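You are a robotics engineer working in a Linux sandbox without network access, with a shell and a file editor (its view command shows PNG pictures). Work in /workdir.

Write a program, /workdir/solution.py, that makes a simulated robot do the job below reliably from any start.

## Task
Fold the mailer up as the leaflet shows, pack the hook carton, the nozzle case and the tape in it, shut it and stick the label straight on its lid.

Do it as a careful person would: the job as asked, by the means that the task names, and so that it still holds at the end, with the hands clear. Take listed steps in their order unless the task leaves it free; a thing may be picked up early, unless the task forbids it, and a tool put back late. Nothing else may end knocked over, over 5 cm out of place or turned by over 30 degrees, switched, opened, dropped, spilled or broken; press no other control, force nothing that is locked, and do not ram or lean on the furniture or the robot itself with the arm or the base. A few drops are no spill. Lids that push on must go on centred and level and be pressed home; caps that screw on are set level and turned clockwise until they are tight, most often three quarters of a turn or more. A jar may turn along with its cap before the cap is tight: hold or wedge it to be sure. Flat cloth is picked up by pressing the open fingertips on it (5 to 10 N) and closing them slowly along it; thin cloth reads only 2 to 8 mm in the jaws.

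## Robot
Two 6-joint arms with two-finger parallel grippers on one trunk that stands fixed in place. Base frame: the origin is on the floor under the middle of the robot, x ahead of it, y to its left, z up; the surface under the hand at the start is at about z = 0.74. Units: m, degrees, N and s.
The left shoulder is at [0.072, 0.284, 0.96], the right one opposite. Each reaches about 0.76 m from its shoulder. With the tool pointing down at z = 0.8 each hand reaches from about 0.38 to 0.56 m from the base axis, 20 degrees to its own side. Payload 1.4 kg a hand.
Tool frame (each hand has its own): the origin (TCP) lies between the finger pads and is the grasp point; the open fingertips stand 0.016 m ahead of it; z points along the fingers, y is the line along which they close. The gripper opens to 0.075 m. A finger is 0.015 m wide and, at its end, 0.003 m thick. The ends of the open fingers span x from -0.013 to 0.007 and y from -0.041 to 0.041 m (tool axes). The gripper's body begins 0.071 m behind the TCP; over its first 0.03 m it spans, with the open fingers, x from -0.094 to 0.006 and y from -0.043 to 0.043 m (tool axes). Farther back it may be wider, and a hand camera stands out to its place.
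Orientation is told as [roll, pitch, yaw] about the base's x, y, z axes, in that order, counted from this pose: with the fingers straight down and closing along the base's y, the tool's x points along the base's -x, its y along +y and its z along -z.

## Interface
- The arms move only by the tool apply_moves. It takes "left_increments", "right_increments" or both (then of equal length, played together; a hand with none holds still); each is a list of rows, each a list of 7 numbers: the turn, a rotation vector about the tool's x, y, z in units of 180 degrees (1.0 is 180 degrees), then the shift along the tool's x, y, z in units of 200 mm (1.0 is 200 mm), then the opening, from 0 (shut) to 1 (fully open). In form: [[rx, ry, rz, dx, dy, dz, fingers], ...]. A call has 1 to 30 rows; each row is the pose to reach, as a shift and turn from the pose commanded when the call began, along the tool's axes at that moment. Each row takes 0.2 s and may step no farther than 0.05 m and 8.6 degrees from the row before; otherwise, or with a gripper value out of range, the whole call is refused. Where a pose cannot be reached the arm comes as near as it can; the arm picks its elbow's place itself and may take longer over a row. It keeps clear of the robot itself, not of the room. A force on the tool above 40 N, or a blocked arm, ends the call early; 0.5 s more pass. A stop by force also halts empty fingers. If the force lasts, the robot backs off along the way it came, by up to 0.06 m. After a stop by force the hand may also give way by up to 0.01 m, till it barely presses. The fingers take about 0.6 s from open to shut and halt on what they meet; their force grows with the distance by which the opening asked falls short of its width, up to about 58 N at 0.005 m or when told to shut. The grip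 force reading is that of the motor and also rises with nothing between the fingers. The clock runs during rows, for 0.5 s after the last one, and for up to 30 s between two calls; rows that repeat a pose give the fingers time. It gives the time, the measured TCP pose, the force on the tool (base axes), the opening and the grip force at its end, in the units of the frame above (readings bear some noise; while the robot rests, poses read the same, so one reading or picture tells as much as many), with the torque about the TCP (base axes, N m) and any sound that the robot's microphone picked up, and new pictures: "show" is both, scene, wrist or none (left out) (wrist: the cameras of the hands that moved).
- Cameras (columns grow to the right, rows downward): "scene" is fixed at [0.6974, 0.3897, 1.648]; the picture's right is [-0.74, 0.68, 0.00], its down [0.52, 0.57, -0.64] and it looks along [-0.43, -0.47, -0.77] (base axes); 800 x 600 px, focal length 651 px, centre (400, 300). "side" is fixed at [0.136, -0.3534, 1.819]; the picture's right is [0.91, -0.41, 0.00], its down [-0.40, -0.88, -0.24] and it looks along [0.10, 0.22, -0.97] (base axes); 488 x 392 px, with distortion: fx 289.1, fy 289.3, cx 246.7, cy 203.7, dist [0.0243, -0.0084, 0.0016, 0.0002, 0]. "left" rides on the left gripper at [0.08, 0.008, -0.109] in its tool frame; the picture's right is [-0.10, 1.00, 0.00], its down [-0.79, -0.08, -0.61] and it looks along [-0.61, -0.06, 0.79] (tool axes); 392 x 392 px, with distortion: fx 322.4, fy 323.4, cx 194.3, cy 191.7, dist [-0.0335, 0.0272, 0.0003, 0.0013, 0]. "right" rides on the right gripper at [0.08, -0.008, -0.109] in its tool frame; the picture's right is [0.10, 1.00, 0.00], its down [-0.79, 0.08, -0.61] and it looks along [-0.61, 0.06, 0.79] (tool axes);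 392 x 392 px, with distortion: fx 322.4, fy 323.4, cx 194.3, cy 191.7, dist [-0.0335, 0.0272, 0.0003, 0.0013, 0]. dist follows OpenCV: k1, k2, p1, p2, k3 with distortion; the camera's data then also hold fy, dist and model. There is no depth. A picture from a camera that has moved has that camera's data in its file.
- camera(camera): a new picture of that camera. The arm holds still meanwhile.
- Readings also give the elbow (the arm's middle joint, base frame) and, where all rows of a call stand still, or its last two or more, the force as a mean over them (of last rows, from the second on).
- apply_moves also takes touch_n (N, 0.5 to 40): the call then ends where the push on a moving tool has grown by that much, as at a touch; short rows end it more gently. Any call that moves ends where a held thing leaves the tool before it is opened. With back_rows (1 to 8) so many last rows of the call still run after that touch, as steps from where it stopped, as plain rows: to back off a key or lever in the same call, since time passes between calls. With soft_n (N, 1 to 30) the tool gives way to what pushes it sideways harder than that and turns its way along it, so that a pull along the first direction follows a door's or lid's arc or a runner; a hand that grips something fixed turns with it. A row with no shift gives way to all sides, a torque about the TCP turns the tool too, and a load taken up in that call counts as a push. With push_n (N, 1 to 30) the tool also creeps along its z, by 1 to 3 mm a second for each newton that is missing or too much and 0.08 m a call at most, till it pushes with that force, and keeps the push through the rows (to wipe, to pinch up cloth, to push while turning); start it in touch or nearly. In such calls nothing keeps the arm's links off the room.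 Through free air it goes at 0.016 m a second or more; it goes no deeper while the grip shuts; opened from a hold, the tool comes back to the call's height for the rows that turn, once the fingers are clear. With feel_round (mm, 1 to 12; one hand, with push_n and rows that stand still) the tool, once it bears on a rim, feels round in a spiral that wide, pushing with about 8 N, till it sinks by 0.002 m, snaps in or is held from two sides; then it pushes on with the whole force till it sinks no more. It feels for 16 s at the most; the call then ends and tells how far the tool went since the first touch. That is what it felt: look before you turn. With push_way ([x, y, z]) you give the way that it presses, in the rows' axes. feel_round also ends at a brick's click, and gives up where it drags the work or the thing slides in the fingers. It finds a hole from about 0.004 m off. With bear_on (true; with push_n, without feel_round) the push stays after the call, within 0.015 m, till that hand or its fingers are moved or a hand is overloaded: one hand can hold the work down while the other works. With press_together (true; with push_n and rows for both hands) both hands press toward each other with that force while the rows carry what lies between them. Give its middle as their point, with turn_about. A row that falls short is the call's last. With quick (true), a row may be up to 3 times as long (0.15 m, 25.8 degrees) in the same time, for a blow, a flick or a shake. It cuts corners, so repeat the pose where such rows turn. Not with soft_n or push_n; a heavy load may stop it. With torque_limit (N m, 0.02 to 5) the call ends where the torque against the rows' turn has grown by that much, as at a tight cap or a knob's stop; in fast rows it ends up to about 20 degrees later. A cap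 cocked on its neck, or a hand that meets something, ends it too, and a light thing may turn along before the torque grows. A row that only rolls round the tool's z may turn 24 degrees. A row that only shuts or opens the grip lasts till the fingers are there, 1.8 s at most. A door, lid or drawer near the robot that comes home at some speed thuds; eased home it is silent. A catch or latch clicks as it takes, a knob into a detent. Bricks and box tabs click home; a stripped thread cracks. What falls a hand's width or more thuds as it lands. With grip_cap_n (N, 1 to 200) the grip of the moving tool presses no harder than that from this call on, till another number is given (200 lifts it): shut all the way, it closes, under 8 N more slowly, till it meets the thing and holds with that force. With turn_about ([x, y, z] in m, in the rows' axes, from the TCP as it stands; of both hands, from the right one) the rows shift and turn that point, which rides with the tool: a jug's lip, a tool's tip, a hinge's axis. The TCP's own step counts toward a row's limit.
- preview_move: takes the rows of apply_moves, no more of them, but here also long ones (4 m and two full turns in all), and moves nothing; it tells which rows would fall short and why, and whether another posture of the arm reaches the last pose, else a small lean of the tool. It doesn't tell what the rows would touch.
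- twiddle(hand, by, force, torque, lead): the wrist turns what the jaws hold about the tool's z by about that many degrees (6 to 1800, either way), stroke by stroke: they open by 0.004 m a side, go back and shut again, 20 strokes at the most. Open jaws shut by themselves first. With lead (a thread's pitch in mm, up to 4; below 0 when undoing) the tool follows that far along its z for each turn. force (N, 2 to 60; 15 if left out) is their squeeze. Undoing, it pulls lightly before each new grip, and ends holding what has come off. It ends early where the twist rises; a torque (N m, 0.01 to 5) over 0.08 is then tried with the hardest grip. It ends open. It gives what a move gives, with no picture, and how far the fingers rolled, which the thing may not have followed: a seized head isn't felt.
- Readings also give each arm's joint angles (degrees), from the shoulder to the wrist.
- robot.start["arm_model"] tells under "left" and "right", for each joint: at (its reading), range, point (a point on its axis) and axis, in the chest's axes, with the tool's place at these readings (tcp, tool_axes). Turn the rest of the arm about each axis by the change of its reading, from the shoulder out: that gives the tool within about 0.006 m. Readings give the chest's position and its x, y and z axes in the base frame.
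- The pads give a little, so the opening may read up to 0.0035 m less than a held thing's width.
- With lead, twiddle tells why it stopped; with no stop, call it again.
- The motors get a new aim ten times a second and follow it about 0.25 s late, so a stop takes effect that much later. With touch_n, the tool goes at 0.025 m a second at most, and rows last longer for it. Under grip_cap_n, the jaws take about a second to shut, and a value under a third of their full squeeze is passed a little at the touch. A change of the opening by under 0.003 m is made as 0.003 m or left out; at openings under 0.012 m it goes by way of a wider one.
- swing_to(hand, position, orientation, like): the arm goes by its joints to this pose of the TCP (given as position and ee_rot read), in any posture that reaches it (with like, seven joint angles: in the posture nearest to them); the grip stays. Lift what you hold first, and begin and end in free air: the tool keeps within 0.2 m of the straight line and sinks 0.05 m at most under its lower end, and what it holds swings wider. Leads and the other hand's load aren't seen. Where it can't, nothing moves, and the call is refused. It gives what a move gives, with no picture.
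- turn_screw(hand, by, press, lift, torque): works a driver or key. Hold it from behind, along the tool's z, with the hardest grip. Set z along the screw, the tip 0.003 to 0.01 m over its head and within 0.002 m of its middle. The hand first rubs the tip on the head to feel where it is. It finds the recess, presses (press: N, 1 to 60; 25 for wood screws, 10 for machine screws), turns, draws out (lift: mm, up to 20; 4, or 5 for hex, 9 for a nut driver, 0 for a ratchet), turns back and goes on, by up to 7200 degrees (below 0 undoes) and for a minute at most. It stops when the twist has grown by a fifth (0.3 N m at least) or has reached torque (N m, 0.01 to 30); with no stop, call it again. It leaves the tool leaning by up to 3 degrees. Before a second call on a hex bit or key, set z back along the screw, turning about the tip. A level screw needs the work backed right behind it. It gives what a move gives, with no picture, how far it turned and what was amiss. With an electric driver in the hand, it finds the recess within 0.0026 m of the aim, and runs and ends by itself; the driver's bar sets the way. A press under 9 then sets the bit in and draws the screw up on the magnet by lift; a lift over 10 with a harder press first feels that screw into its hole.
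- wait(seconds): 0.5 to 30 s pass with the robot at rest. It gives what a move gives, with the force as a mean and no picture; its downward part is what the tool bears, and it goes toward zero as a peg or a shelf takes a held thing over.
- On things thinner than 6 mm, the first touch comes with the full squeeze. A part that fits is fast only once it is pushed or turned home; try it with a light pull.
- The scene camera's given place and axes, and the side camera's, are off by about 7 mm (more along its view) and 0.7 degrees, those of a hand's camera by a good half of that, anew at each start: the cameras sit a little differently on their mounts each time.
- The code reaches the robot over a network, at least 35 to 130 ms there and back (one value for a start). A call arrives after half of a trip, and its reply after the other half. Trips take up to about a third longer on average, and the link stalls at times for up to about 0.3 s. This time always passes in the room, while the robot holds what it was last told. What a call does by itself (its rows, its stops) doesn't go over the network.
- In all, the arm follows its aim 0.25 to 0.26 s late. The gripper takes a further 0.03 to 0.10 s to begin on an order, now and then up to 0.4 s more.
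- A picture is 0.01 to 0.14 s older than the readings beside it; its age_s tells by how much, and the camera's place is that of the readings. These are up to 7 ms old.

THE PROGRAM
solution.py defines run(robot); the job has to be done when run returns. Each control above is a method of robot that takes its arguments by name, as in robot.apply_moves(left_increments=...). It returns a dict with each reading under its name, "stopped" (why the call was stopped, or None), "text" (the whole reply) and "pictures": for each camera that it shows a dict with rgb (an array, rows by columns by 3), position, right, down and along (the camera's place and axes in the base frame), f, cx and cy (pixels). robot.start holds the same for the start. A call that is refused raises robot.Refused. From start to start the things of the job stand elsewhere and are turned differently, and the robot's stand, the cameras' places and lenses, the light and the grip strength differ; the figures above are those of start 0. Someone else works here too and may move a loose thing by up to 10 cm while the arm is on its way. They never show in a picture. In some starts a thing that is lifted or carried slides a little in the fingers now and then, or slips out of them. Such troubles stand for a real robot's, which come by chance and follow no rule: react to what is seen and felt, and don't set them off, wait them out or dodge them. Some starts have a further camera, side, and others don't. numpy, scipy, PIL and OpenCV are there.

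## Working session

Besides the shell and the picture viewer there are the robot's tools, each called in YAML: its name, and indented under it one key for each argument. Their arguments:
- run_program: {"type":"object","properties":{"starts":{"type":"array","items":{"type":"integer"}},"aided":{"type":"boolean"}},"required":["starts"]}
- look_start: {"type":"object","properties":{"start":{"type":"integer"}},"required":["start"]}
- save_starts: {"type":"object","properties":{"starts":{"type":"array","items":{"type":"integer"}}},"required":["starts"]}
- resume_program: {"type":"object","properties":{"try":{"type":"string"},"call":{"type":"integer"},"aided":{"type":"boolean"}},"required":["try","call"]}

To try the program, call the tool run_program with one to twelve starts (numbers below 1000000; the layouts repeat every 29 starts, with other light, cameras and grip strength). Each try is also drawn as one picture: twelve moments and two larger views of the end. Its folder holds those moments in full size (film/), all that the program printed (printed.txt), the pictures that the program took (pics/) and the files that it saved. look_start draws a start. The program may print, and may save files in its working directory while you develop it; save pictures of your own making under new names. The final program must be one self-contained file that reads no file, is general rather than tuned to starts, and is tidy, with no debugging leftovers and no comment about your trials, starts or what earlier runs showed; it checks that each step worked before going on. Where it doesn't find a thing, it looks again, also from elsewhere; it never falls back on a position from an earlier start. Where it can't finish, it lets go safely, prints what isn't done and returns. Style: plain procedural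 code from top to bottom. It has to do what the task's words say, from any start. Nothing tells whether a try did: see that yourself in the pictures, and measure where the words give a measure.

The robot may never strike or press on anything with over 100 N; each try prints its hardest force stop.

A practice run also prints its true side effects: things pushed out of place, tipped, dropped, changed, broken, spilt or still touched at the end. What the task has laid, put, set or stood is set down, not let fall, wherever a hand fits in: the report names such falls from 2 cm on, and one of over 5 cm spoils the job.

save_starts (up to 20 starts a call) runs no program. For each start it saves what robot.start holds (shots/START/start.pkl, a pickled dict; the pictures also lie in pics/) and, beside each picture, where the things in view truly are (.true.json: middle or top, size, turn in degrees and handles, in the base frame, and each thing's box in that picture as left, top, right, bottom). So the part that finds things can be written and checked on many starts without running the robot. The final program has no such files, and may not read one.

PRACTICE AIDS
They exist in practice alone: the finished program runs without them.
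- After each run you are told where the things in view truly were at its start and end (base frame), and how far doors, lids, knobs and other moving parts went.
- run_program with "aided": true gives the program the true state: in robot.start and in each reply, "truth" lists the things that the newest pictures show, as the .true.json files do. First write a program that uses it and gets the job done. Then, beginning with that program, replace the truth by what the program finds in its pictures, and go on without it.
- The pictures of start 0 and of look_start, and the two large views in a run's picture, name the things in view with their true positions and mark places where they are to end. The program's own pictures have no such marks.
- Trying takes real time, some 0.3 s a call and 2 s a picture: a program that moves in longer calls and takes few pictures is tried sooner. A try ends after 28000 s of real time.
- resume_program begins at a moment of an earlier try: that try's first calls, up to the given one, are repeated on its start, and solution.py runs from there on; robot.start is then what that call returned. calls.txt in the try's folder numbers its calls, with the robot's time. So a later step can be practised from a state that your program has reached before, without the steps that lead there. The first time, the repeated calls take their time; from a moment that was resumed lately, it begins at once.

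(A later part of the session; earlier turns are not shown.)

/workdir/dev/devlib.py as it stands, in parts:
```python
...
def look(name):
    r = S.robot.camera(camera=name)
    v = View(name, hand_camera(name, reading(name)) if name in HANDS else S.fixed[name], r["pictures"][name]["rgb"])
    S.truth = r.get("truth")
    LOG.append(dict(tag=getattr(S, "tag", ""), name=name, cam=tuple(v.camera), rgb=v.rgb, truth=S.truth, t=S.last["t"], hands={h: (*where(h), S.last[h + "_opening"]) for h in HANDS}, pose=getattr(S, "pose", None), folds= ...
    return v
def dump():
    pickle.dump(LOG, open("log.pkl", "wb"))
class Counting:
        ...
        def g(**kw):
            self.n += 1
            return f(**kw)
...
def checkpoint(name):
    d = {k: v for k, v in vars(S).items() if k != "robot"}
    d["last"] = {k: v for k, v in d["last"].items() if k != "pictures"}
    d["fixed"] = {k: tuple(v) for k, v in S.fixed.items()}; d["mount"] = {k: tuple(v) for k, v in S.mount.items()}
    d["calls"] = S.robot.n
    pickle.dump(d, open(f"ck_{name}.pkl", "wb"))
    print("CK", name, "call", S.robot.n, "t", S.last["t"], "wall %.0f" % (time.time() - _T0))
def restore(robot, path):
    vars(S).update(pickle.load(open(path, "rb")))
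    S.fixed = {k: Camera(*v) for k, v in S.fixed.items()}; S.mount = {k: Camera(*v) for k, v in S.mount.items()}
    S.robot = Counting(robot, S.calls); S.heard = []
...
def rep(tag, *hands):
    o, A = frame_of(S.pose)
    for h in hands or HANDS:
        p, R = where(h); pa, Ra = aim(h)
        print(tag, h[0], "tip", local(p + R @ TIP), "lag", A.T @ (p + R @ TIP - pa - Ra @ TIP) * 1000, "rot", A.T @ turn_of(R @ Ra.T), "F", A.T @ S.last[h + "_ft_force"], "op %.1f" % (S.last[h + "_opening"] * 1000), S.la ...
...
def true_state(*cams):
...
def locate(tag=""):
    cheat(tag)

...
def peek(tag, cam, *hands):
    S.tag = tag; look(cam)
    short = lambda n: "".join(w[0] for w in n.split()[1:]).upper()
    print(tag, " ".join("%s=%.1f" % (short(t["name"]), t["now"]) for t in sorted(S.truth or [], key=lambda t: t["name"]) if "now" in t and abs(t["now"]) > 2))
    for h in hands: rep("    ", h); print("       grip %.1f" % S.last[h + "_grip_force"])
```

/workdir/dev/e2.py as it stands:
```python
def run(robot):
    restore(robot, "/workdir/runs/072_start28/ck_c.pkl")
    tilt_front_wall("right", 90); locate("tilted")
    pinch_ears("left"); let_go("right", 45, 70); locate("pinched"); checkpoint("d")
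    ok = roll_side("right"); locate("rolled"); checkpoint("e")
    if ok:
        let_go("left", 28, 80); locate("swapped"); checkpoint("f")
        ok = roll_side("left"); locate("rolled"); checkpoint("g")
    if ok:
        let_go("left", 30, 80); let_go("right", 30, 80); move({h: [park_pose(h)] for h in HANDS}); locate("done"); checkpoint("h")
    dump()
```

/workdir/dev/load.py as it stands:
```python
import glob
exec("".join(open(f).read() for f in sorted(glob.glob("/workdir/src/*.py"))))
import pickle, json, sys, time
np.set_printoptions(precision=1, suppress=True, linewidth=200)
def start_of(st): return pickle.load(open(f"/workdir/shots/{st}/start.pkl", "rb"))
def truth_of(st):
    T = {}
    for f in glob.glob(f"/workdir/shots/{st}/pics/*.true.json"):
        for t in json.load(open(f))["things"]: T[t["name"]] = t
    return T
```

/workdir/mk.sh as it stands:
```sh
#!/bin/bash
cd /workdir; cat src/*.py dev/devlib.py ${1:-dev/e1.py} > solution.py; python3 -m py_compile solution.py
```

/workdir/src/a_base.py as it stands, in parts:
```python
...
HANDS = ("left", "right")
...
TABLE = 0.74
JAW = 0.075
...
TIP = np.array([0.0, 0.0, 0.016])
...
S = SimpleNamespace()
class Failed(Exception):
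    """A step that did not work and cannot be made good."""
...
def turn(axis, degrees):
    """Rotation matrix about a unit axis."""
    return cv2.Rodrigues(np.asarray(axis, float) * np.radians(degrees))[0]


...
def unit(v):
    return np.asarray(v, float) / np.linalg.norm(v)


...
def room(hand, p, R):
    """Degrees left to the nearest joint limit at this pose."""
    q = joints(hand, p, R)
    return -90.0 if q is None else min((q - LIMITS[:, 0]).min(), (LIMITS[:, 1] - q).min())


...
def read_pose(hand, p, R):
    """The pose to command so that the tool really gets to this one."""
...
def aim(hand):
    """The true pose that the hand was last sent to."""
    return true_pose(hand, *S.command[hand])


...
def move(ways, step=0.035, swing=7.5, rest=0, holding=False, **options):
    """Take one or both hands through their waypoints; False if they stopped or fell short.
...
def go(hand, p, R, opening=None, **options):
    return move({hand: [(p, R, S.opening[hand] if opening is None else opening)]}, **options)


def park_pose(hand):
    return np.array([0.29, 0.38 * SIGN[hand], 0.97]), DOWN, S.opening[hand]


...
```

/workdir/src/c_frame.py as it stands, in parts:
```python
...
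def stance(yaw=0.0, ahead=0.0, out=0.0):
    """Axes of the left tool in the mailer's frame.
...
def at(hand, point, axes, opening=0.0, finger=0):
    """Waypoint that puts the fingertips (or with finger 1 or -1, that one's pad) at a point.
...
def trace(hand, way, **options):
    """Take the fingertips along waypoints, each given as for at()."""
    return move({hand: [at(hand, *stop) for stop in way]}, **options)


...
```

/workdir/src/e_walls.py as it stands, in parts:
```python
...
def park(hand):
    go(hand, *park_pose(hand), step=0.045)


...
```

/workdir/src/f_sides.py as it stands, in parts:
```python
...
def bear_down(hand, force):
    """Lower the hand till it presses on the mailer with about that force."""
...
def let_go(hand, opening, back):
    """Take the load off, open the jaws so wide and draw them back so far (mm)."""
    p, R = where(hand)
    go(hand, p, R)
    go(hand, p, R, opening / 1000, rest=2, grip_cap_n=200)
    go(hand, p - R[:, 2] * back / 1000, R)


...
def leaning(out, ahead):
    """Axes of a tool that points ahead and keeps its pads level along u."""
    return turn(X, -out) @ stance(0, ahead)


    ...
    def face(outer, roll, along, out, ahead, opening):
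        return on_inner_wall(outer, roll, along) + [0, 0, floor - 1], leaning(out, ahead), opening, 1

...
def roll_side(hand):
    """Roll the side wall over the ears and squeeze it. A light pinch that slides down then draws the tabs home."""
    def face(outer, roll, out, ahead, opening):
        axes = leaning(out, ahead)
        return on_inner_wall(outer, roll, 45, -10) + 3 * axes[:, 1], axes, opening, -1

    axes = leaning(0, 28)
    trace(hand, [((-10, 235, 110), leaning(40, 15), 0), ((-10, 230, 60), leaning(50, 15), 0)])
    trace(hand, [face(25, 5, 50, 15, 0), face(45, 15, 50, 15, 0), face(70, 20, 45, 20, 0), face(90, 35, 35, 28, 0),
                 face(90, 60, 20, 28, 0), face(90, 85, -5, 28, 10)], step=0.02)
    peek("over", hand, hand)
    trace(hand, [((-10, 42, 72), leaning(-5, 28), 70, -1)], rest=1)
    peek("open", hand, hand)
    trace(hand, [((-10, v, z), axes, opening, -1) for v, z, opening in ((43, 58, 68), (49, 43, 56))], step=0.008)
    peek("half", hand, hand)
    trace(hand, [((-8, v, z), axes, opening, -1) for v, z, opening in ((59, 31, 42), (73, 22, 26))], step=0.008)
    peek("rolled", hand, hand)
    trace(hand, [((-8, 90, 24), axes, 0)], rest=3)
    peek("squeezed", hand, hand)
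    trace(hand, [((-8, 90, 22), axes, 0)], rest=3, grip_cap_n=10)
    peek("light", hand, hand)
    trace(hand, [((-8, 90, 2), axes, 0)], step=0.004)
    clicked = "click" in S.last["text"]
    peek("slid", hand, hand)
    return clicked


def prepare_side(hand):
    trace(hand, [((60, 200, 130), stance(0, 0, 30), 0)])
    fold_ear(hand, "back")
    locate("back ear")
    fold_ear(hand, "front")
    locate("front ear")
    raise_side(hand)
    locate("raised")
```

```bash
cd /workdir && python3 - <<'E'
s = open("src/f_sides.py").read()
s = s.replace("face(90, 85, -5, 28, 10)", "face(90, 85, 0, 28, 10)").replace("((-10, 42, 72), leaning(-5, 28), 70, -1)", "((-10, 42, 72), axes, 70, -1)")
s = s.replace('''def prepare_side(hand):''', '''def hold_side(hand):
    """Pinch the finished side wall, the hand leaning well back out of the other one's way."""
    axes = leaning(0, 44)
    trace(hand, [((-5, 90, 20), leaning(0, 28), 24)], rest=2, grip_cap_n=200)
    trace(hand, [((8, 90, 22), axes, 24)])
    trace(hand, [((8, 90, 22), axes, 0)], rest=3)
    bear_down(hand, 19)


def prepare_side(hand):''')
open("src/f_sides.py", "w").write(s)
open("dev/e2.py", "w").write('''def run(robot):
    restore(robot, "/workdir/runs/076_start28/ck_e.pkl")
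    hold_side("right"); rep("held", "right")
    let_go("left", 28, 80); locate("swapped"); checkpoint("f")
    ok = roll_side("left"); locate("rolled"); checkpoint("g")
    if ok:
        let_go("left", 30, 80); let_go("right", 30, 80); move({h: [park_pose(h)] for h in HANDS}); locate("done"); checkpoint("h")
    dump()
''')
E
./mk.sh dev/e2.py
```

```text
(no output)
```

resume_program:
  try: "076_start28"
  call: 217
  aided: true

```text
start 28: the program ran to its end; ended at 332 s after 36 calls; force stops 0; side effects: none; picture: runs/077_start28/film.png
truly, at the start (base frame, m): mailer middle [0.33, 0.002, 0.741], turned -86.0 degrees; hook carton middle [0.574, -0.285, 0.752], turned -83.0 degrees; mailer inside top [0.334, 0.002, 0.743], turned -86.0 degrees; nozzle case middle [0.494, -0.289, 0.752], turned -93.0 degrees; tape middle [0.414, -0.293, 0.752], turned 93.0 degrees; label middle [0.349, 0.374, 0.815], turned -88.0 degrees; mailer left outer wall middle [0.321, 0.127, 0.741], turned to -0.0 degrees (shut 90.0, open 0.0); mailer left wall top middle [0.319, 0.163, 0.741], turned to 0.0 degrees (shut 90.0, open 0.0); mailer left back ear middle [0.407, 0.121, 0.741], turned to 0.0 degrees (shut 90.0, open 0.0); mailer left front ear middle [0.237, 0.109, 0.741], turned to -0.0 degrees (shut 90.0, open 0.0); mailer left inner wall middle [0.316, 0.198, 0.741], turned to 0.0 degrees (shut 90.0, open 0.0); mailer back wall middle [0.416, 0.007, 0.741], turned to -0.0 degrees (shut 90.0, open 0.0); mailer front wall middle [0.244, -0.004, 0.741], turned to 0.0 degrees (shut 90.0, open 0.0); mailer left lid wing middle [0.494, 0.119, 0.741], turned to 0.0 degrees (shut 90.0, open 0.0); mailer lid middle [0.501, 0.013, 0.741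], turned to -0.0 degrees (shut 90.0, open 0.0); mailer right outer wall middle [0.338, -0.124, 0.741], turned to -0.0 degrees (shut 90.0, open 0.0)
truly, at the end (base frame, m): mailer middle [0.423, -0.01, 0.741], turned -92.0 degrees; hook carton middle [0.574, -0.285, 0.752], turned -83.0 degrees; mailer inside top [0.427, -0.01, 0.743], turned -92.0 degrees; nozzle case middle [0.494, -0.289, 0.752], turned -93.0 degrees; tape middle [0.414, -0.293, 0.752], turned 93.0 degrees; label middle [0.349, 0.374, 0.815], turned -88.0 degrees; label feeder middle [0.386, 0.375, 0.777], turned -88.0 degrees; order tray middle [0.494, -0.289, 0.746], turned -87.0 degrees; mailer right lid wing middle [0.484, -0.117, 0.859], turned to -16.3 degrees (shut 90.0, open 0.0); mailer right wall top middle [0.421, -0.1, 0.807], turned to 81.1 degrees (shut 90.0, open 0.0); mailer left lid wing middle [0.483, 0.094, 0.859], turned to 0.0 degrees (shut 90.0, open 0.0); mailer left wall top middle [0.426, 0.08, 0.807], turned to 80.5 degrees (shut 90.0, open 0.0); mailer right outer wall middle [0.421, -0.103, 0.774], turned to 89.6 degrees (shut 90.0, open 0.0); mailer right inner wall middle [0.421, -0.096, 0.776], turned to 98.2 degrees (shut 90.0, open 0.0); mailer left front ear middle [0.395, 0.081, 0.773], turned to 89.5 degrees (shut 90.0, open 0.0); mailer left outer wall middle [0.426, 0.084, 0.774], turned to 89.6 degrees (shut 90.0, open 0.0)
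truly, parts that move: mailer left outer wall turns from 90 (shut) to 0 (open) degrees: -0 at the start, -0 to 90.4 on the way, 89.6 at the end; mailer left wall top turns from 90 (shut) to 0 (open) degrees: 0 at the start, 0 to 99.1 on the way, 80.5 at the end; mailer left back ear turns from 90 (shut) to 0 (open) degrees: 0 at the start, 0 to 92.2 on the way, 89.5 at the end; mailer left front ear turns from 90 (shut) to 0 (open) degrees: -0 at the start, -0 to 92.6 on the way, 89.5 at the end; mailer left inner wall turns from 90 (shut) to 0 (open) degrees: 0 at the start, 0 to 107.9 on the way, 98.8 at the end; mailer back wall turns from 90 (shut) to 0 (open) degrees: -0 at the start, -0 to 87.5 on the way, 87.5 at the end; mailer front wall turns from 90 (shut) to 0 (open) degrees: 0 at the start, 0 to 89.1 on the way, 88.9 at the end; mailer left lid wing turns from 90 (shut) to 0 (open) degrees: 0 at the start, 0 to 0.1 on the way, 0 at the end
held r tip [ 10.2 -90.8  20.9] lag [ 2.2 -0.8  6.9] rot [-0.3 -0.6 -0.1] F [-6.8 -2.8 16.5] op 8.4 
swapped t307 moved [2.  0.1] 1 tilt 0 LFE=87 LO=35 LT=13 RFE=90 RO=90 RT=81 RI=99 back=87? RBE=90 RW=-16? front=87 LBE=82
CK f call 227 t 306.6 wall 125
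over LBE=90.0 LFE=90.0 LIW=12.5 LOW=90.4 LWT=70.7 RBE=89.5 RFE=89.5 RIW=99.1 ROW=90.0 RWT=81.3
     l tip [-8.8 53.5 79.2] lag [1.2 1.4 2.3] rot [ 0.2 -0.7  0.1] F [-1.9  3.8  1.9] op 9.9 
       grip 0.1
open LBE=88.9 LFE=88.9 LIW=11.0 LOW=84.8 LWT=84.1 RBE=89.5 RFE=89.5 RIW=99.1 ROW=90.0 RWT=81.3
     l tip [-8.6 75.3 73.7] lag [ 1.4 -1.7  1.7] rot [-0.3 -0.   0.4] F [ 1.6 -1.8  0.3] op 69.6 
       grip 0.0
half LBE=89.1 LFE=89.1 LIW=36.1 LOW=86.7 LWT=87.9 RBE=89.5 RFE=89.5 RIW=99.1 ROW=90.0 RWT=81.3
     l tip [-7.7 75.8 45.5] lag [ 2.3 -1.2  2.5] rot [-0.3 -0.6  0.1] F [-3.8  2.6  3.1] op 55.8 
       grip 0.0
rolled LBE=89.8 LFE=89.8 LIW=60.3 LOW=90.3 LWT=99.1 RBE=89.6 RFE=89.6 RIW=99.1 ROW=90.1 RWT=81.3
     l tip [-5.1 84.7 25.4] lag [ 3.  -1.3  3.4] rot [-0.3 -0.7 -0. ] F [ 1.  -1.5  2. ] op 26.1 
       grip 1.2
squeezed LBE=89.5 LFE=89.5 LIW=107.9 LOW=90.0 LWT=72.2 RBE=89.8 RFE=89.8 RIW=99.1 ROW=90.2 RWT=81.3
     l tip [-5.  91.  26.4] lag [3.  1.  2.4] rot [ 0.2 -0.5  0.2] F [-0.5  1.   1.4] op 8.4 
       grip 55.2
light LBE=89.5 LFE=89.5 LIW=107.8 LOW=90.0 LWT=72.3 RBE=89.7 RFE=89.7 RIW=99.1 ROW=90.2 RWT=81.3
     l tip [-5.5 90.2 25.8] lag [2.5 0.2 3.8] rot [ 0.2 -0.6  0.2] F [-2.6  2.   8. ] op 9.0 
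       grip 11.9
SOUND heard: click, click
slid LBE=89.8 LFE=89.8 LIW=99.7 LOW=90.3 LWT=80.6 RBE=89.7 RFE=89.7 RIW=99.1 ROW=90.2 RWT=81.3
     l tip [-1.4 91.6 10.8] lag [6.6 1.6 8.8] rot [ 0.5 -1.7  0.1] F [-4.   3.9 14.5] op 9.3  heard: click, click
       grip 12.4
rolled t322 moved [ 2. -1.] -1 tilt 0 LFE=90 LO=90 LT=81 LI=100 RFE=90 RO=90 RT=81 RI=99 back=87? RBE=90 RW=-16? front=87? LBE=90
CK g call 244 t 322.3 wall 164
done t332 moved [0. 0.] 0 tilt 0 LFE=90 LO=90? LT=80 LI=100? RFE=90 RO=90 RT=81 RI=98 back=89 RBE=90? RW=-16 front=87? LBE=90?
CK h call 253 t 331.9 wall 179
```

```bash
cd /workdir && python3 dev/show.py 077 && python3 dev/show.py 077 "[-2,-1,-3,-4]" 500 2
```

```text
[(0, 'swapped', 'scene'), (1, 'swapped', 'side'), (2, 'over', 'left'), (3, 'open', 'left'), (4, 'half', 'left'), (5, 'rolled', 'left'), (6, 'squeezed', 'left'), (7, 'light', 'left'), (8, 'slid', 'left'), (9, 'rolled', 'scene'), (10, 'rolled', 'side'), (11, 'done', 'scene'), (12, 'done', 'side')]
```

View /workdir/v/a.png

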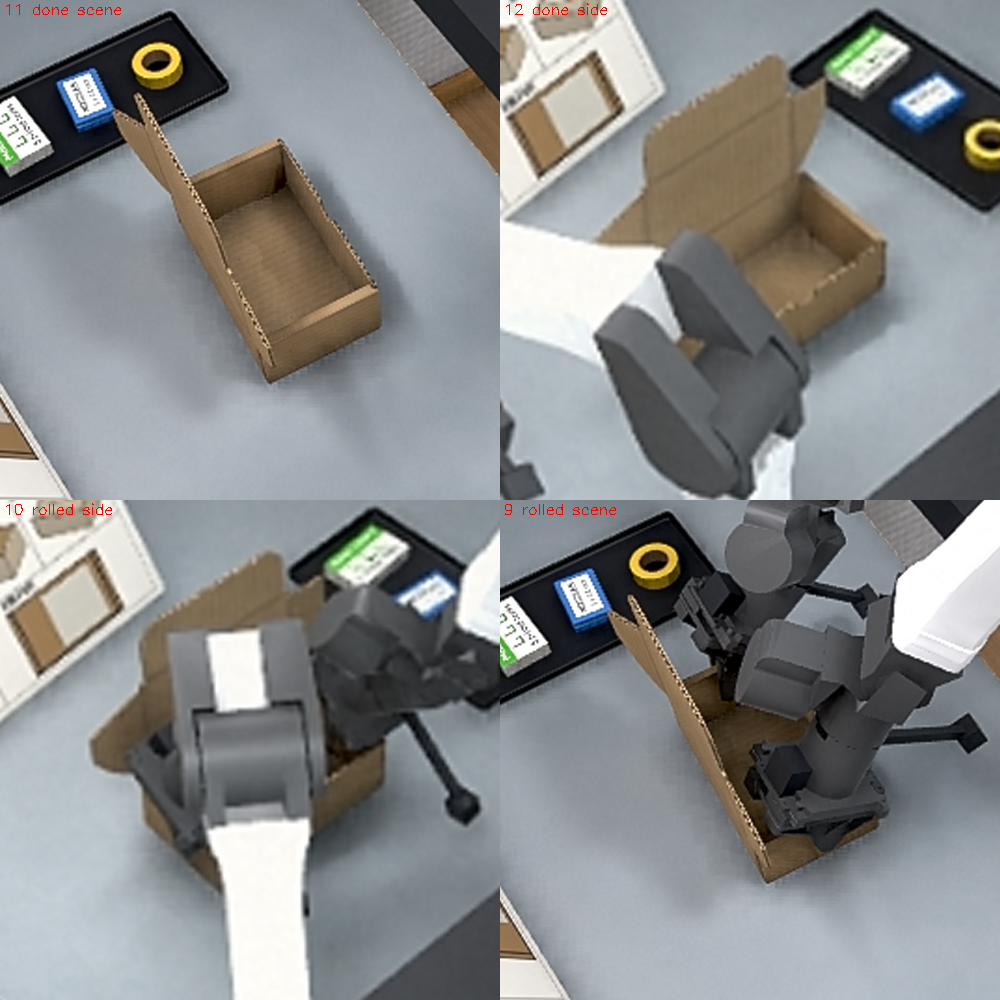

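```bash
cd /workdir && cat dev/p2.py dev/load.py dev/reach.py && python3 - <<'E'
import json, glob, numpy as np
for s in range(29):
    T = {}
    for f in glob.glob(f"shots/{s}/pics/*.true.json"):
        d = json.load(open(f))
        for t in (d if isinstance(d, list) else d.get("things", d)): T[t["name"]] = t
    if s == 0:
        for n in ("hook carton", "nozzle case", "tape", "label", "label feeder", "order tray", "mailer inside"): print(T.get(n))
    o = []
    for n in ("order tray", "hook carton", "nozzle case", "tape", "label", "label feeder"):
        t = T.get(n)
        o.append("%s %s" % (n.split()[-1][:4], "(%.3f %.3f %4.0f)" % (*t["centre"][:2], t["yaw"]) if t else "(       none       )"))
    print("%2d" % s, " ".join(o))
E
```

```text
exec(open("/workdir/dev/load.py").read())
def rect(c, size, yaw):
    return np.array(c[:2]) + np.array([[1, 1], [1, -1], [-1, -1], [-1, 1]]) * np.array(size[:2]) / 2 @ turn(Z, yaw)[:2, :2].T
def dense(P): return np.vstack([a + (b - a) * np.linspace(0, 1, 30)[:, None] for a, b in zip(P, np.roll(P, -1, 0))])
LAY = []
for st in range(29):
    T = truth_of(st); m = T["mailer"]
    it = np.array([T[n]["centre"][:2] for n in ("hook carton", "nozzle case", "tape")])
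    c = it.mean(0); d = np.linalg.svd(it - c)[2][0]
    tray = rect(c, (0.26, 0.13), np.degrees(np.arctan2(d[1], d[0])))
    l = T["label"]; fc = np.array(l["centre"][:2]) + 0.037 * turn(Z, l["yaw"] + 90)[:2, 0]
    feeder = rect(fc, (0.12, 0.118), l["yaw"] + 90)
    LAY.append((np.array([*m["centre"][:2], m["yaw"] + 90]), tray, feeder, it, l))
    foot = np.array(both_sides([(-118, 140), (-55, 160), (-48, 227), (48, 227), (55, 160), (65, 140)])) / 1000
    def free(x, y, yaw):
        P = np.float32(foot @ turn(Z, yaw)[:2, :2].T + [x, y])
        return min(-cv2.pointPolygonTest(P, tuple(map(float, p)), True) for p in np.vstack([dense(tray), dense(feeder)]))
    ys = np.arange(-0.25, 0.2, 0.01); out = []
    for x, yaw in ((0.43, 18), (0.35, 10), (0.35, -15), (0.39, 0), (0.43, -18)):
        ok = [y for y in ys if free(x, y, yaw) > 0.025]; out.append("%5.2f..%5.2f" % (ok[0], ok[-1]) if ok else "     -      ")
    if __name__ == "__main__": print("%2d" % st, "%.2f %5.2f %3.0f" % tuple(LAY[-1][0]), "tray %.2f %.2f" % tuple(c), "feeder %.2f %.2f %3.0f |" % (*fc, l["yaw"] + 90), *out, sep="  ")
import glob
exec("".join(open(f).read() for f in sorted(glob.glob("/workdir/src/*.py"))))
import pickle, json, sys, time
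np.set_printoptions(precision=1, suppress=True, linewidth=200)
def start_of(st): return pickle.load(open(f"/workdir/shots/{st}/start.pkl", "rb"))
def truth_of(st):
    T = {}
    for f in glob.glob(f"/workdir/shots/{st}/pics/*.true.json"):
        for t in json.load(open(f))["things"]: T[t["name"]] = t
    return T
exec(open("/workdir/dev/load.py").read())
S.errors = {h: np.zeros(17) for h in HANDS}
POSES = []
for st in range(29):
    m = truth_of(st)["mailer"]; POSES.append(np.array([*m["centre"][:2], m["yaw"] + 90]))
def rooms(hand, way, poses=None):
    out = []
    for pose in POSES if poses is None else poses:
        S.pose = pose
        worst = (99, 0, 0)
        for i, w in enumerate(way):
            p, R, _ = at(hand, *w); q = joints(hand, p, R)
            r = np.array([-9.0]) if q is None else np.minimum(q - LIMITS[:, 0], LIMITS[:, 1] - q)
            worst = min(worst, (r.min(), 0 if q is None else r.argmin() + 1, i))
        out.append(worst)
    return out
def table(name, hand, way, poses=None):
    r = rooms(hand, way, poses)
    print("%-22s" % name, "min %3.0f" % min(r)[0], " ".join("%d:%.0f(j%d@%d)" % (st, *x) for st, x in enumerate(r) if x[0] < 4))
{'name': 'hook carton', 'centre': [0.335, -0.547, 0.752], 'size': [0.075, 0.048, 0.016], 'yaw': 154.0, 'tilt': 0, 'foot_top_z': [0.744, 0.76]}
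{'name': 'nozzle case', 'centre': [0.375, -0.477, 0.752], 'size': [0.062, 0.04, 0.016], 'yaw': 144.0, 'tilt': 0, 'foot_top_z': [0.744, 0.76]}
{'name': 'tape', 'centre': [0.415, -0.407, 0.752], 'size': [0.049, 0.049, 0.016], 'yaw': -30.0, 'tilt': 0, 'foot_top_z': [0.744, 0.76]}
{'name': 'label', 'centre': [0.34, 0.284, 0.815], 'size': [0.1, 0.091, 0.0], 'yaw': -98.0, 'tilt': 0, 'foot_top_z': [0.814, 0.816]}
None
{'name': 'order tray', 'centre': [0.375, -0.477, 0.746], 'size': [0.13, 0.26, 0.012], 'yaw': 150.0, 'tilt': 0, 'foot_top_z': [0.74, 0.752]}
{'name': 'mailer inside', 'top': [0.31, -0.11, 0.743], 'size': [0.142, 0.081], 'yaw': -69.0}
 0 tray (0.375 -0.477  150) cart (0.335 -0.547  154) case (0.375 -0.477  144) tape (0.415 -0.407  -30) labe (0.340 0.284  -98) feed (       none       )
 1 tray (       none       ) cart (0.455 -0.489  142) case (0.508 -0.429  132) tape (0.562 -0.370  -42) labe (0.423 0.315 -117) feed (0.456 0.298 -117)
 2 tray (       none       ) cart (0.529 -0.415  -64) case (0.455 -0.446  -74) tape (0.381 -0.476  112) labe (0.363 0.265 -107) feed (       none       )
 3 tray (0.489 -0.391 -175) cart (0.496 -0.471 -171) case (0.489 -0.391  179) tape (0.483 -0.311    5) labe (0.387 0.372 -120) feed (0.419 0.353 -120)
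 4 tray (       none       ) cart (0.383 -0.309  -15) case (0.358 -0.385  -25) tape (0.332 -0.460  161) labe (0.286 0.362  -79) feed (       none       )
 5 tray (0.422 -0.354  -20) cart (0.449 -0.279  -16) case (0.422 -0.354  -26) tape (0.394 -0.429  160) labe (0.369 0.402  -99) feed (       none       )
 6 tray (0.383 -0.327 -106) cart (0.460 -0.349 -102) case (0.383 -0.327 -112) tape (0.306 -0.305   74) labe (0.386 0.368 -116) feed (       none       )
 7 tray (       none       ) cart (0.518 -0.391  102) case (0.597 -0.380   92) tape (0.676 -0.368  -82) labe (0.419 0.359  -86) feed (0.457 0.362  -86)
 8 tray (       none       ) cart (0.550 -0.492 -124) case (0.487 -0.443 -134) tape (0.424 -0.394   52) labe (0.407 0.303  -76) feed (       none       )
 9 tray (       none       ) cart (0.540 -0.325   17) case (0.559 -0.403    7) tape (0.578 -0.481 -167) labe (0.523 0.370  -92) feed (       none       )
10 tray (       none       ) cart (0.544 -0.429   69) case (0.616 -0.463   59) tape (0.688 -0.497 -115) labe (0.461 0.259 -101) feed (0.498 0.252 -101)
11 tray (       none       ) cart (0.491 -0.251  -42) case (0.433 -0.307  -52) tape (0.376 -0.363  134) labe (0.305 0.425  -92) feed (       none       )
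12 tray (       none       ) cart (0.274 -0.362  -14) case (0.249 -0.438  -24) tape (0.223 -0.513  162) labe (0.334 0.300  -65) feed (       none       )
13 tray (       none       ) cart (0.550 -0.423  -78) case (0.470 -0.435  -88) tape (0.391 -0.446   98) labe (0.415 0.241  -89) feed (0.452 0.242  -89)
14 tray (       none       ) cart (0.571 -0.367 -148) case (0.534 -0.296 -158) tape (0.496 -0.226   28) labe (0.444 0.428  -87) feed (       none       )
15 tray (       none       ) cart (0.456 -0.382  104) case (0.535 -0.368   94) tape (0.614 -0.354  -80) labe (0.442 0.261  -93) feed (       none       )
16 tray (0.498 -0.363   -3) cart (0.502 -0.283    1) case (0.498 -0.363   -9) tape (0.494 -0.443  177) labe (0.538 0.352  -83) feed (0.575 0.356  -83)
17 tray (0.397 -0.285   35) cart (0.351 -0.219   39) case (0.397 -0.285   29) tape (0.443 -0.351 -145) labe (0.444 0.465 -111) feed (       none       )
18 tray (0.447 -0.304   95) cart (0.368 -0.311   99) case (0.447 -0.304   89) tape (0.527 -0.296  -85) labe (0.450 0.412  -84) feed (       none       )
19 tray (       none       ) cart (0.501 -0.290  -64) case (0.427 -0.320  -74) tape (0.353 -0.350  112) labe (0.382 0.388  -98) feed (       none       )
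20 tray (0.360 -0.393  -95) cart (0.440 -0.400  -91) case (0.360 -0.393 -101) tape (0.281 -0.386   85) labe (0.330 0.310 -101) feed (       none       )
21 tray (0.364 -0.388  114) cart (0.291 -0.421  118) case (0.364 -0.388  108) tape (0.437 -0.356  -66) labe (0.331 0.307 -122) feed (       none       )
22 tray (       none       ) cart (0.640 -0.217  -39) case (0.585 -0.275  -49) tape (0.530 -0.333  137) labe (0.414 0.471  -95) feed (       none       )
23 tray (       none       ) cart (0.439 -0.322   88) case (0.518 -0.330   78) tape (0.598 -0.338  -96) labe (0.335 0.407  -71) feed (       none       )
24 tray (0.420 -0.382   93) cart (0.340 -0.386   97) case (0.420 -0.382   87) tape (0.500 -0.378  -87) labe (0.428 0.386 -114) feed (0.462 0.371 -114)
25 tray (       none       ) cart (0.365 -0.471 -153) case (0.334 -0.398 -163) tape (0.302 -0.324   23) labe (0.370 0.380  -97) feed (       none       )
26 tray (0.477 -0.347   44) cart (0.422 -0.289   48) case (0.477 -0.347   38) tape (0.533 -0.404 -136) labe (0.461 0.378  -75) feed (0.497 0.387  -75)
27 tray (       none       ) cart (0.555 -0.405 -151) case (0.522 -0.332 -161) tape (0.488 -0.259   25) labe (0.332 0.389  -97) feed (       none       )
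28 tray (       none       ) cart (0.574 -0.285  -83) case (0.494 -0.289  -93) tape (0.414 -0.293   93) labe (0.349 0.374  -88) feed (       none       )
```

```bash
cd /workdir && cat > src/g_pack.py <<'E'
# ---------------------------------------------------------------- packing

# Length and width of each thing, and where along v it goes (mm). The middle one goes in last.
GOODS = {"hook carton": (75, 48, 51), "tape": (49, 49, -51), "nozzle case": (62, 40, 0)}


def choose_grasp(name, centre, yaw):
    """Hand's yaw and lean for a thing, and whether it is taken by its ends."""
    heading = np.degrees(np.arctan2(centre[1] + 0.3, centre[0] - 0.06))
    yaws = [heading + k for k in (0, 20, -20, 40, -40, 65, -65, 90, -90)] if name == "tape" else [yaw, yaw + 180]
    choices = [(y, lean, False) for lean in (32, 36, 40, 44) for y in yaws]
    if name == "nozzle case":
        choices += [(y + 90, lean, True) for lean in (32, 36, 40) for y in yaws]
    for hand_yaw, lean, by_ends in choices:
        R = turn(Z, hand_yaw) @ stance(0, lean)
        if all(room("right", *read_pose("right", centre + Z * up + 0.004 * R[:, 2] - R @ TIP, R)) > 3 for up in (0, 0.05)):
            return hand_yaw, lean, by_ends
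    raise Failed("the %s is out of reach" % name)


def pick(name, centre, yaw):
    """Take a thing gently by two sides and lift it."""
    hand_yaw, lean, by_ends = choose_grasp(name, centre, yaw)
    width = GOODS[name][0 if by_ends else 1] / 1000
    R, opening = turn(Z, hand_yaw) @ stance(0, lean), min(JAW, width + 0.022)
    p = centre + turn(Z, hand_yaw) @ [0.004, 0, -0.002] - R @ TIP
    move({"right": [(p + Z * 0.05 - 0.04 * R[:, 2], R, opening), (p + Z * 0.025, R, opening)]})
    go("right", p, R, step=0.008)
    go("right", p, R, 0, rest=6, grip_cap_n=12)
    rep("gripped", "right"); print("grip", S.last["right_grip_force"], hand_yaw, lean, by_ends)
    go("right", p + Z * 0.05, R, step=0.015, holding=True)
    return lean, by_ends


def put_in(name, lean, by_ends):
    """Set the held thing on the mailer's floor. Beside a wall the hand leans away from it."""
    v, width = -GOODS[name][2], GOODS[name][0 if by_ends else 1]
    axes = stance(-90, 0, lean) if by_ends else leaning(-11 * np.sign(v), lean)
    u, z = (0, 16) if by_ends else (lean * 1.3 - 33, 14.5 if v else 16)
    p, R = aim("right")
    move({"right": [(np.r_[p[:2] - 0.1 * unit(p[:2] - [0.06, -0.3]), TABLE + 0.13], R, 0),
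                    at("right", (u - 12, v * 0.6, 110), axes)]}, holding=True)
    trace("right", [((u, v * 0.7, 60), axes), ((u, v, 25), axes)], step=0.015, holding=True)
    trace("right", [((u, v, z), axes)], step=0.005)
    rep("down", "right")
    trace("right", [((u, v, z), axes, width + 6)], rest=2)
    trace("right", [((u, v, 32), axes, width + 6)], step=0.008)
    trace("right", [((u - 3, v * 0.7, 60), axes, width + 6), ((u - 15, v * 0.6, 115), axes, width + 6)])
E
cat >> dev/devlib.py <<'E'
def cheat_item(name):
    T = true_state()[3]; t = T[name]; m = T["mailer"]
    c = np.array(t["centre"]); g = S.gauge
    p = np.r_[m["centre"][:2], 0] + np.r_[g[:2], 0] + turn(Z, g[2]) @ (c - np.r_[m["centre"][:2], 0])
    return p, t["yaw"] + g[2]
def show_items():
    T = S.T
    for n in GOODS:
        if n in T:
            m = T["mailer"]; t = T[n]
            print("  ", n, turn(Z, -m["yaw"] - 90) @ (np.array(t["centre"]) - [*m["centre"][:2], TABLE]) * 1000, "yaw %.0f" % ((t["yaw"] - m["yaw"]) % 180 - 90), "tilt", t["tilt"])
E
cat > dev/t3.py <<'E'
exec(open("/workdir/dev/reach.py").read())
for st in range(29):
    T = truth_of(st); o = []
    for n in GOODS:
        try: y, l, e = choose_grasp(n, np.array(T[n]["centre"]), T[n]["yaw"]); o.append("%4.0f %d %s" % ((y + 180) % 360 - 180, l, "ends" if e else "    "))
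        except Failed: o.append("   FAILED   ")
    print(st, *o, sep=" | ")
E
python3 dev/t3.py
```

```text
0 |  -26 32      |  -17 32      |  -36 32     
1 |  -38 32      |   -8 32      |  -48 32     
2 |  -64 32      |  -29 32      |  -74 32     
3 |    9 32      |   -1 32      |   -1 32     
4 |  -15 32      |  -30 32      |  -25 32     
5 |  -16 32      |  -21 32      |  -26 32     
6 | -102 32      |   -1 32      |   68 32     
7 |  -78 32      |   -6 32      |    2 32 ends
8 |   56 32      |  -14 32      |   46 32     
9 |   17 32      |  -19 32      |    7 32     
10 |   69 32      |  -17 44      |  -31 32 ends
11 |  -42 32      |  -11 32      |  -52 32     
12 |  -14 32      |  -53 32      |  -24 32     
13 |  -78 32      |  -24 32      |  -88 32     
14 |   32 32      |   10 32      |   22 32     
15 |  -76 32      |   -6 32      |   94 32     
16 |    1 32      |  -18 32      |   -9 32     
17 |   39 32      |   -8 32      |   29 32     
18 |   99 32      |    0 32      |   89 32     
19 |  -64 32      |  -10 32      |  -74 32     
20 |  -91 32      |  -21 32      | -101 32     
21 |  -62 32      |   -8 32      |  -72 32     
22 |  -39 32      |   -4 32      |  -49 32     
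23 |   88 32      |   -4 32      |   78 32     
24 |  -83 32      |  -10 32      |   87 32     
25 |   27 32      |   -6 32      |   17 32     
26 |   48 32      |  -12 32      |   38 32     
27 |   29 32      |    5 32      |   19 32     
28 |  -83 32      |    1 32      |  -93 32     
```

```bash
cd /workdir && python3 - <<'E'
s = open("src/g_pack.py").read()
s = s.replace('''# Length and width of each thing, and where along v it goes (mm). The middle one goes in last.
GOODS = {"hook carton": (75, 48, 51), "tape": (49, 49, -51), "nozzle case": (62, 40, 0)}''', '''# Length and width of each thing, and where along v it goes (mm).
GOODS = {"hook carton": (75, 48, 52), "nozzle case": (62, 40, 1), "tape": (49, 49, -52)}''')
s = s.replace('''    axes = stance(-90, 0, lean) if by_ends else leaning(-11 * np.sign(v), lean)
    u, z = (0, 16) if by_ends else (lean * 1.3 - 33, 14.5 if v else 16)
''', '''    axes = stance(-90, 0, lean) if by_ends else leaning(-v / 4.7, lean)
    u, z = 0 if by_ends else lean * 1.3 - 33, 14
''')
open("src/g_pack.py", "w").write(s)
open("dev/e2.py", "w").write('''def run(robot):
    restore(robot, "/workdir/runs/077_start28/ck_h.pkl")
    for name in GOODS:
        c, yaw = cheat_item(name)
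        lean, by_ends = pick(name, c, yaw); peek("lifted", "right", "right")
        put_in(name, lean, by_ends); locate("put"); show_items(); look("right")
    park("right"); locate("packed"); show_items(); checkpoint("i")
    dump()
''')
E
./mk.sh dev/e2.py
```

```text
(no output)
```

resume_program:
  try: "077_start28"
  call: 253
  aided: true

```text
start 28: the program ran to its end; ended at 396 s after 51 calls; force stops 0; side effects: none; picture: runs/078_start28/film.png
truly, at the start (base frame, m): mailer middle [0.33, 0.002, 0.741], turned -86.0 degrees; hook carton middle [0.574, -0.285, 0.752], turned -83.0 degrees; mailer inside top [0.334, 0.002, 0.743], turned -86.0 degrees; nozzle case middle [0.494, -0.289, 0.752], turned -93.0 degrees; tape middle [0.414, -0.293, 0.752], turned 93.0 degrees; label middle [0.349, 0.374, 0.815], turned -88.0 degrees; mailer left outer wall middle [0.321, 0.127, 0.741], turned to -0.0 degrees (shut 90.0, open 0.0); mailer left wall top middle [0.319, 0.163, 0.741], turned to 0.0 degrees (shut 90.0, open 0.0); mailer left back ear middle [0.407, 0.121, 0.741], turned to 0.0 degrees (shut 90.0, open 0.0); mailer left front ear middle [0.237, 0.109, 0.741], turned to -0.0 degrees (shut 90.0, open 0.0); mailer left inner wall middle [0.316, 0.198, 0.741], turned to 0.0 degrees (shut 90.0, open 0.0); mailer back wall middle [0.416, 0.007, 0.741], turned to -0.0 degrees (shut 90.0, open 0.0); mailer front wall middle [0.244, -0.004, 0.741], turned to 0.0 degrees (shut 90.0, open 0.0); mailer left lid wing middle [0.494, 0.119, 0.741], turned to 0.0 degrees (shut 90.0, open 0.0); mailer lid middle [0.501, 0.013, 0.741], turned to -0.0 degrees (shut 90.0, open 0.0); mailer right outer wall middle [0.338, -0.124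, 0.741], turned to -0.0 degrees (shut 90.0, open 0.0)
truly, at the end (base frame, m): mailer middle [0.432, -0.007, 0.741], turned -85.0 degrees; hook carton middle [0.433, 0.043, 0.751], turned 1.0 degrees; mailer inside top [0.436, -0.006, 0.743], turned -85.0 degrees; nozzle case middle [0.435, -0.001, 0.751], turned 1.0 degrees; tape middle [0.439, -0.057, 0.751], turned 104.0 degrees; label middle [0.349, 0.374, 0.815], turned -88.0 degrees; label feeder middle [0.386, 0.375, 0.777], turned -88.0 degrees; order tray middle [0.494, -0.289, 0.746], turned -87.0 degrees; mailer left lid wing middle [0.48, 0.104, 0.859], turned to 0.0 degrees (shut 90.0, open 0.0); mailer right wall top middle [0.439, -0.096, 0.807], turned to 81.1 degrees (shut 90.0, open 0.0); mailer left wall top middle [0.425, 0.083, 0.807], turned to 80.5 degrees (shut 90.0, open 0.0); mailer right lid wing middle [0.504, -0.106, 0.859], turned to -16.3 degrees (shut 90.0, open 0.0); mailer left front ear middle [0.394, 0.081, 0.773], turned to 89.5 degrees (shut 90.0, open 0.0); mailer right outer wall middle [0.44, -0.1, 0.774], turned to 89.6 degrees (shut 90.0, open 0.0); mailer left outer wall middle [0.424, 0.087, 0.774], turned to 89.6 degrees (shut 90.0, open 0.0); mailer right inner wall middle [0.439, -0.093, 0.776], turned to 98.2 degrees (shut 90.0, open 0.0)
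truly, parts that move: mailer left outer wall turns from 90 (shut) to 0 (open) degrees: -0 at the start, -0 to 90.4 on the way, 89.6 at the end; mailer left wall top turns from 90 (shut) to 0 (open) degrees: 0 at the start, 0 to 99.1 on the way, 80.5 at the end; mailer left back ear turns from 90 (shut) to 0 (open) degrees: 0 at the start, 0 to 92.1 on the way, 89.5 at the end; mailer left front ear turns from 90 (shut) to 0 (open) degrees: -0 at the start, -0 to 92.5 on the way, 89.5 at the end; mailer left inner wall turns from 90 (shut) to 0 (open) degrees: 0 at the start, 0 to 107.9 on the way, 98.8 at the end; mailer back wall turns from 90 (shut) to 0 (open) degrees: -0 at the start, -0 to 89.2 on the way, 89.2 at the end; mailer front wall turns from 90 (shut) to 0 (open) degrees: 0 at the start, 0 to 89.2 on the way, 89.2 at the end; mailer left lid wing turns from 90 (shut) to 0 (open) degrees: 0 at the start, 0 to 0 on the way, 0 at the end
gripped r tip [ 160.2 -273.    11.2] lag [-0.9  0.5  1.2] rot [ 0.1 -0.2  0. ] F [ 3.8  1.4 -0.3] op 47.1 
grip 9.0 -82.62956984508526 32 False
lifted BW=88.9 FW=88.9 RIW=98.2 RLW=-16.3 RWT=81.1
     r tip [ 161.3 -273.4   59.5] lag [ 0.1  0.1 -0.5] rot [ 0.1 -0.2  0. ] F [ 9.6  2.2 -1.8] op 47.1 
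       grip 8.6
down r tip [ 8.1 51.8 15.8] lag [-0.5 -0.2  1.8] rot [-0.1 -0.   0.3] F [-0.9 -0.6  2.8] op 47.1 
put t353 moved [5.9 3.2] 4 tilt 0 LFE=90 LO=90 LT=80 LI=99 RFE=90? RO=90? RT=81 RI=98? back=89 RBE=90? RW=-16? front=89 LBE=90?
   hook carton [ 2.6 46.9 11. ] yaw -4 tilt 0
   nozzle case [  55.1 -284.1   12. ] yaw 85 tilt 0
   tape [ -25.  -285.3   12. ] yaw -89 tilt 0
gripped r tip [  53.7 -288.     9.8] lag [-1.1  0.  -0.2] rot [ 0.1 -0.3  0.1] F [ 2.8  0.2 -0.4] op 39.6 
grip 11.7 -92.62956984508526 32 False
lifted BW=89.1 FW=89.1 RIW=98.2 RLW=-16.3 RWT=81.1
     r tip [  53.1 -288.7   59.1] lag [-1.6 -0.6 -0.9] rot [ 0.1 -0.3  0.1] F [ 5.7  2.1 -1.2] op 39.6 
       grip 12.5
down r tip [ 8.1  1.9 21.8] lag [-0.5  0.9  7.8] rot [ 0.  -0.1  0.1] F [-3.4 -2.5 13.3] op 39.6 
put t374 moved [4.2 4.8] 1 tilt 0 LFE=90 LO=90? LT=80 LI=99 RFE=90? RO=90? RT=81 RI=98 back=89 RBE=90? RW=-16 front=89 LBE=90?
   hook carton [ 4.5 46.8 11. ] yaw -4 tilt 0
   nozzle case [ 1.8 -3.1 11. ] yaw -1 tilt 0
   tape [ -34.2 -289.6   12. ] yaw -90 tilt 0
gripped r tip [ -31.4 -289.8   11.5] lag [-1.2 -0.   1.5] rot [-0.  -0.2 -0.1] F [-0.3 -0.2 -0.3] op 48.0 
grip 12.4 1.2876472063283393 32 False
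lifted BW=89.1 FW=89.2 RIW=98.2 RLW=-16.3 RWT=81.1
     r tip [ -30.9 -290.5   59.2] lag [-0.7 -0.7 -0.8] rot [-0.  -0.1 -0.2] F [ 0.5  0.5 -2.7] op 48.0 
       grip 13.2
down r tip [  8.9 -52.4  18.1] lag [ 0.3 -0.4  4.1] rot [ 0.  -0.3 -0.2] F [-2.3 -1.2  4.4] op 47.4 
put t394 moved [-1.3 -4.9] 2 tilt 0 LFE=90 LO=90? LT=80 LI=99 RFE=90? RO=90? RT=81 RI=98 back=89 RBE=90? RW=-16 front=89 LBE=90?
   hook carton [ 5.4 49.7 11. ] yaw -4 tilt 0
   nozzle case [ 3.5  5.7 11. ] yaw -4 tilt 0
   tape [  2.6 -50.4  11. ] yaw -81 tilt 0
packed t396 moved [0. 0.] 0 tilt 0 LFE=90 LO=90 LT=80 LI=99? RFE=90? RO=90 RT=81 RI=98 back=89 RBE=90? RW=-16 front=89? LBE=90?
   hook carton [ 5.4 49.7 11. ] yaw -4 tilt 0
   nozzle case [ 3.5  5.7 11. ] yaw -4 tilt 0
   tape [  2.6 -50.4  11. ] yaw -81 tilt 0
CK i call 304 t 396.1 wall 162
```

```bash
cd /workdir && python3 dev/show.py 078 && python3 dev/show.py 078 "[5,11,17,-2]" 450 4
```

```text
[(0, 'done', 'scene'), (1, 'done', 'side'), (2, 'lifted', 'right'), (3, 'put', 'scene'), (4, 'put', 'side'), (5, 'put', 'right'), (6, 'put', 'scene'), (7, 'put', 'side'), (8, 'lifted', 'right'), (9, 'put', 'scene'), (10, 'put', 'side'), (11, 'put', 'right'), (12, 'put', 'scene'), (13, 'put', 'side'), (14, 'lifted', 'right'), (15, 'put', 'scene'), (16, 'put', 'side'), (17, 'put', 'right'), (18, 'packed', 'scene'), (19, 'packed', 'side')]
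```

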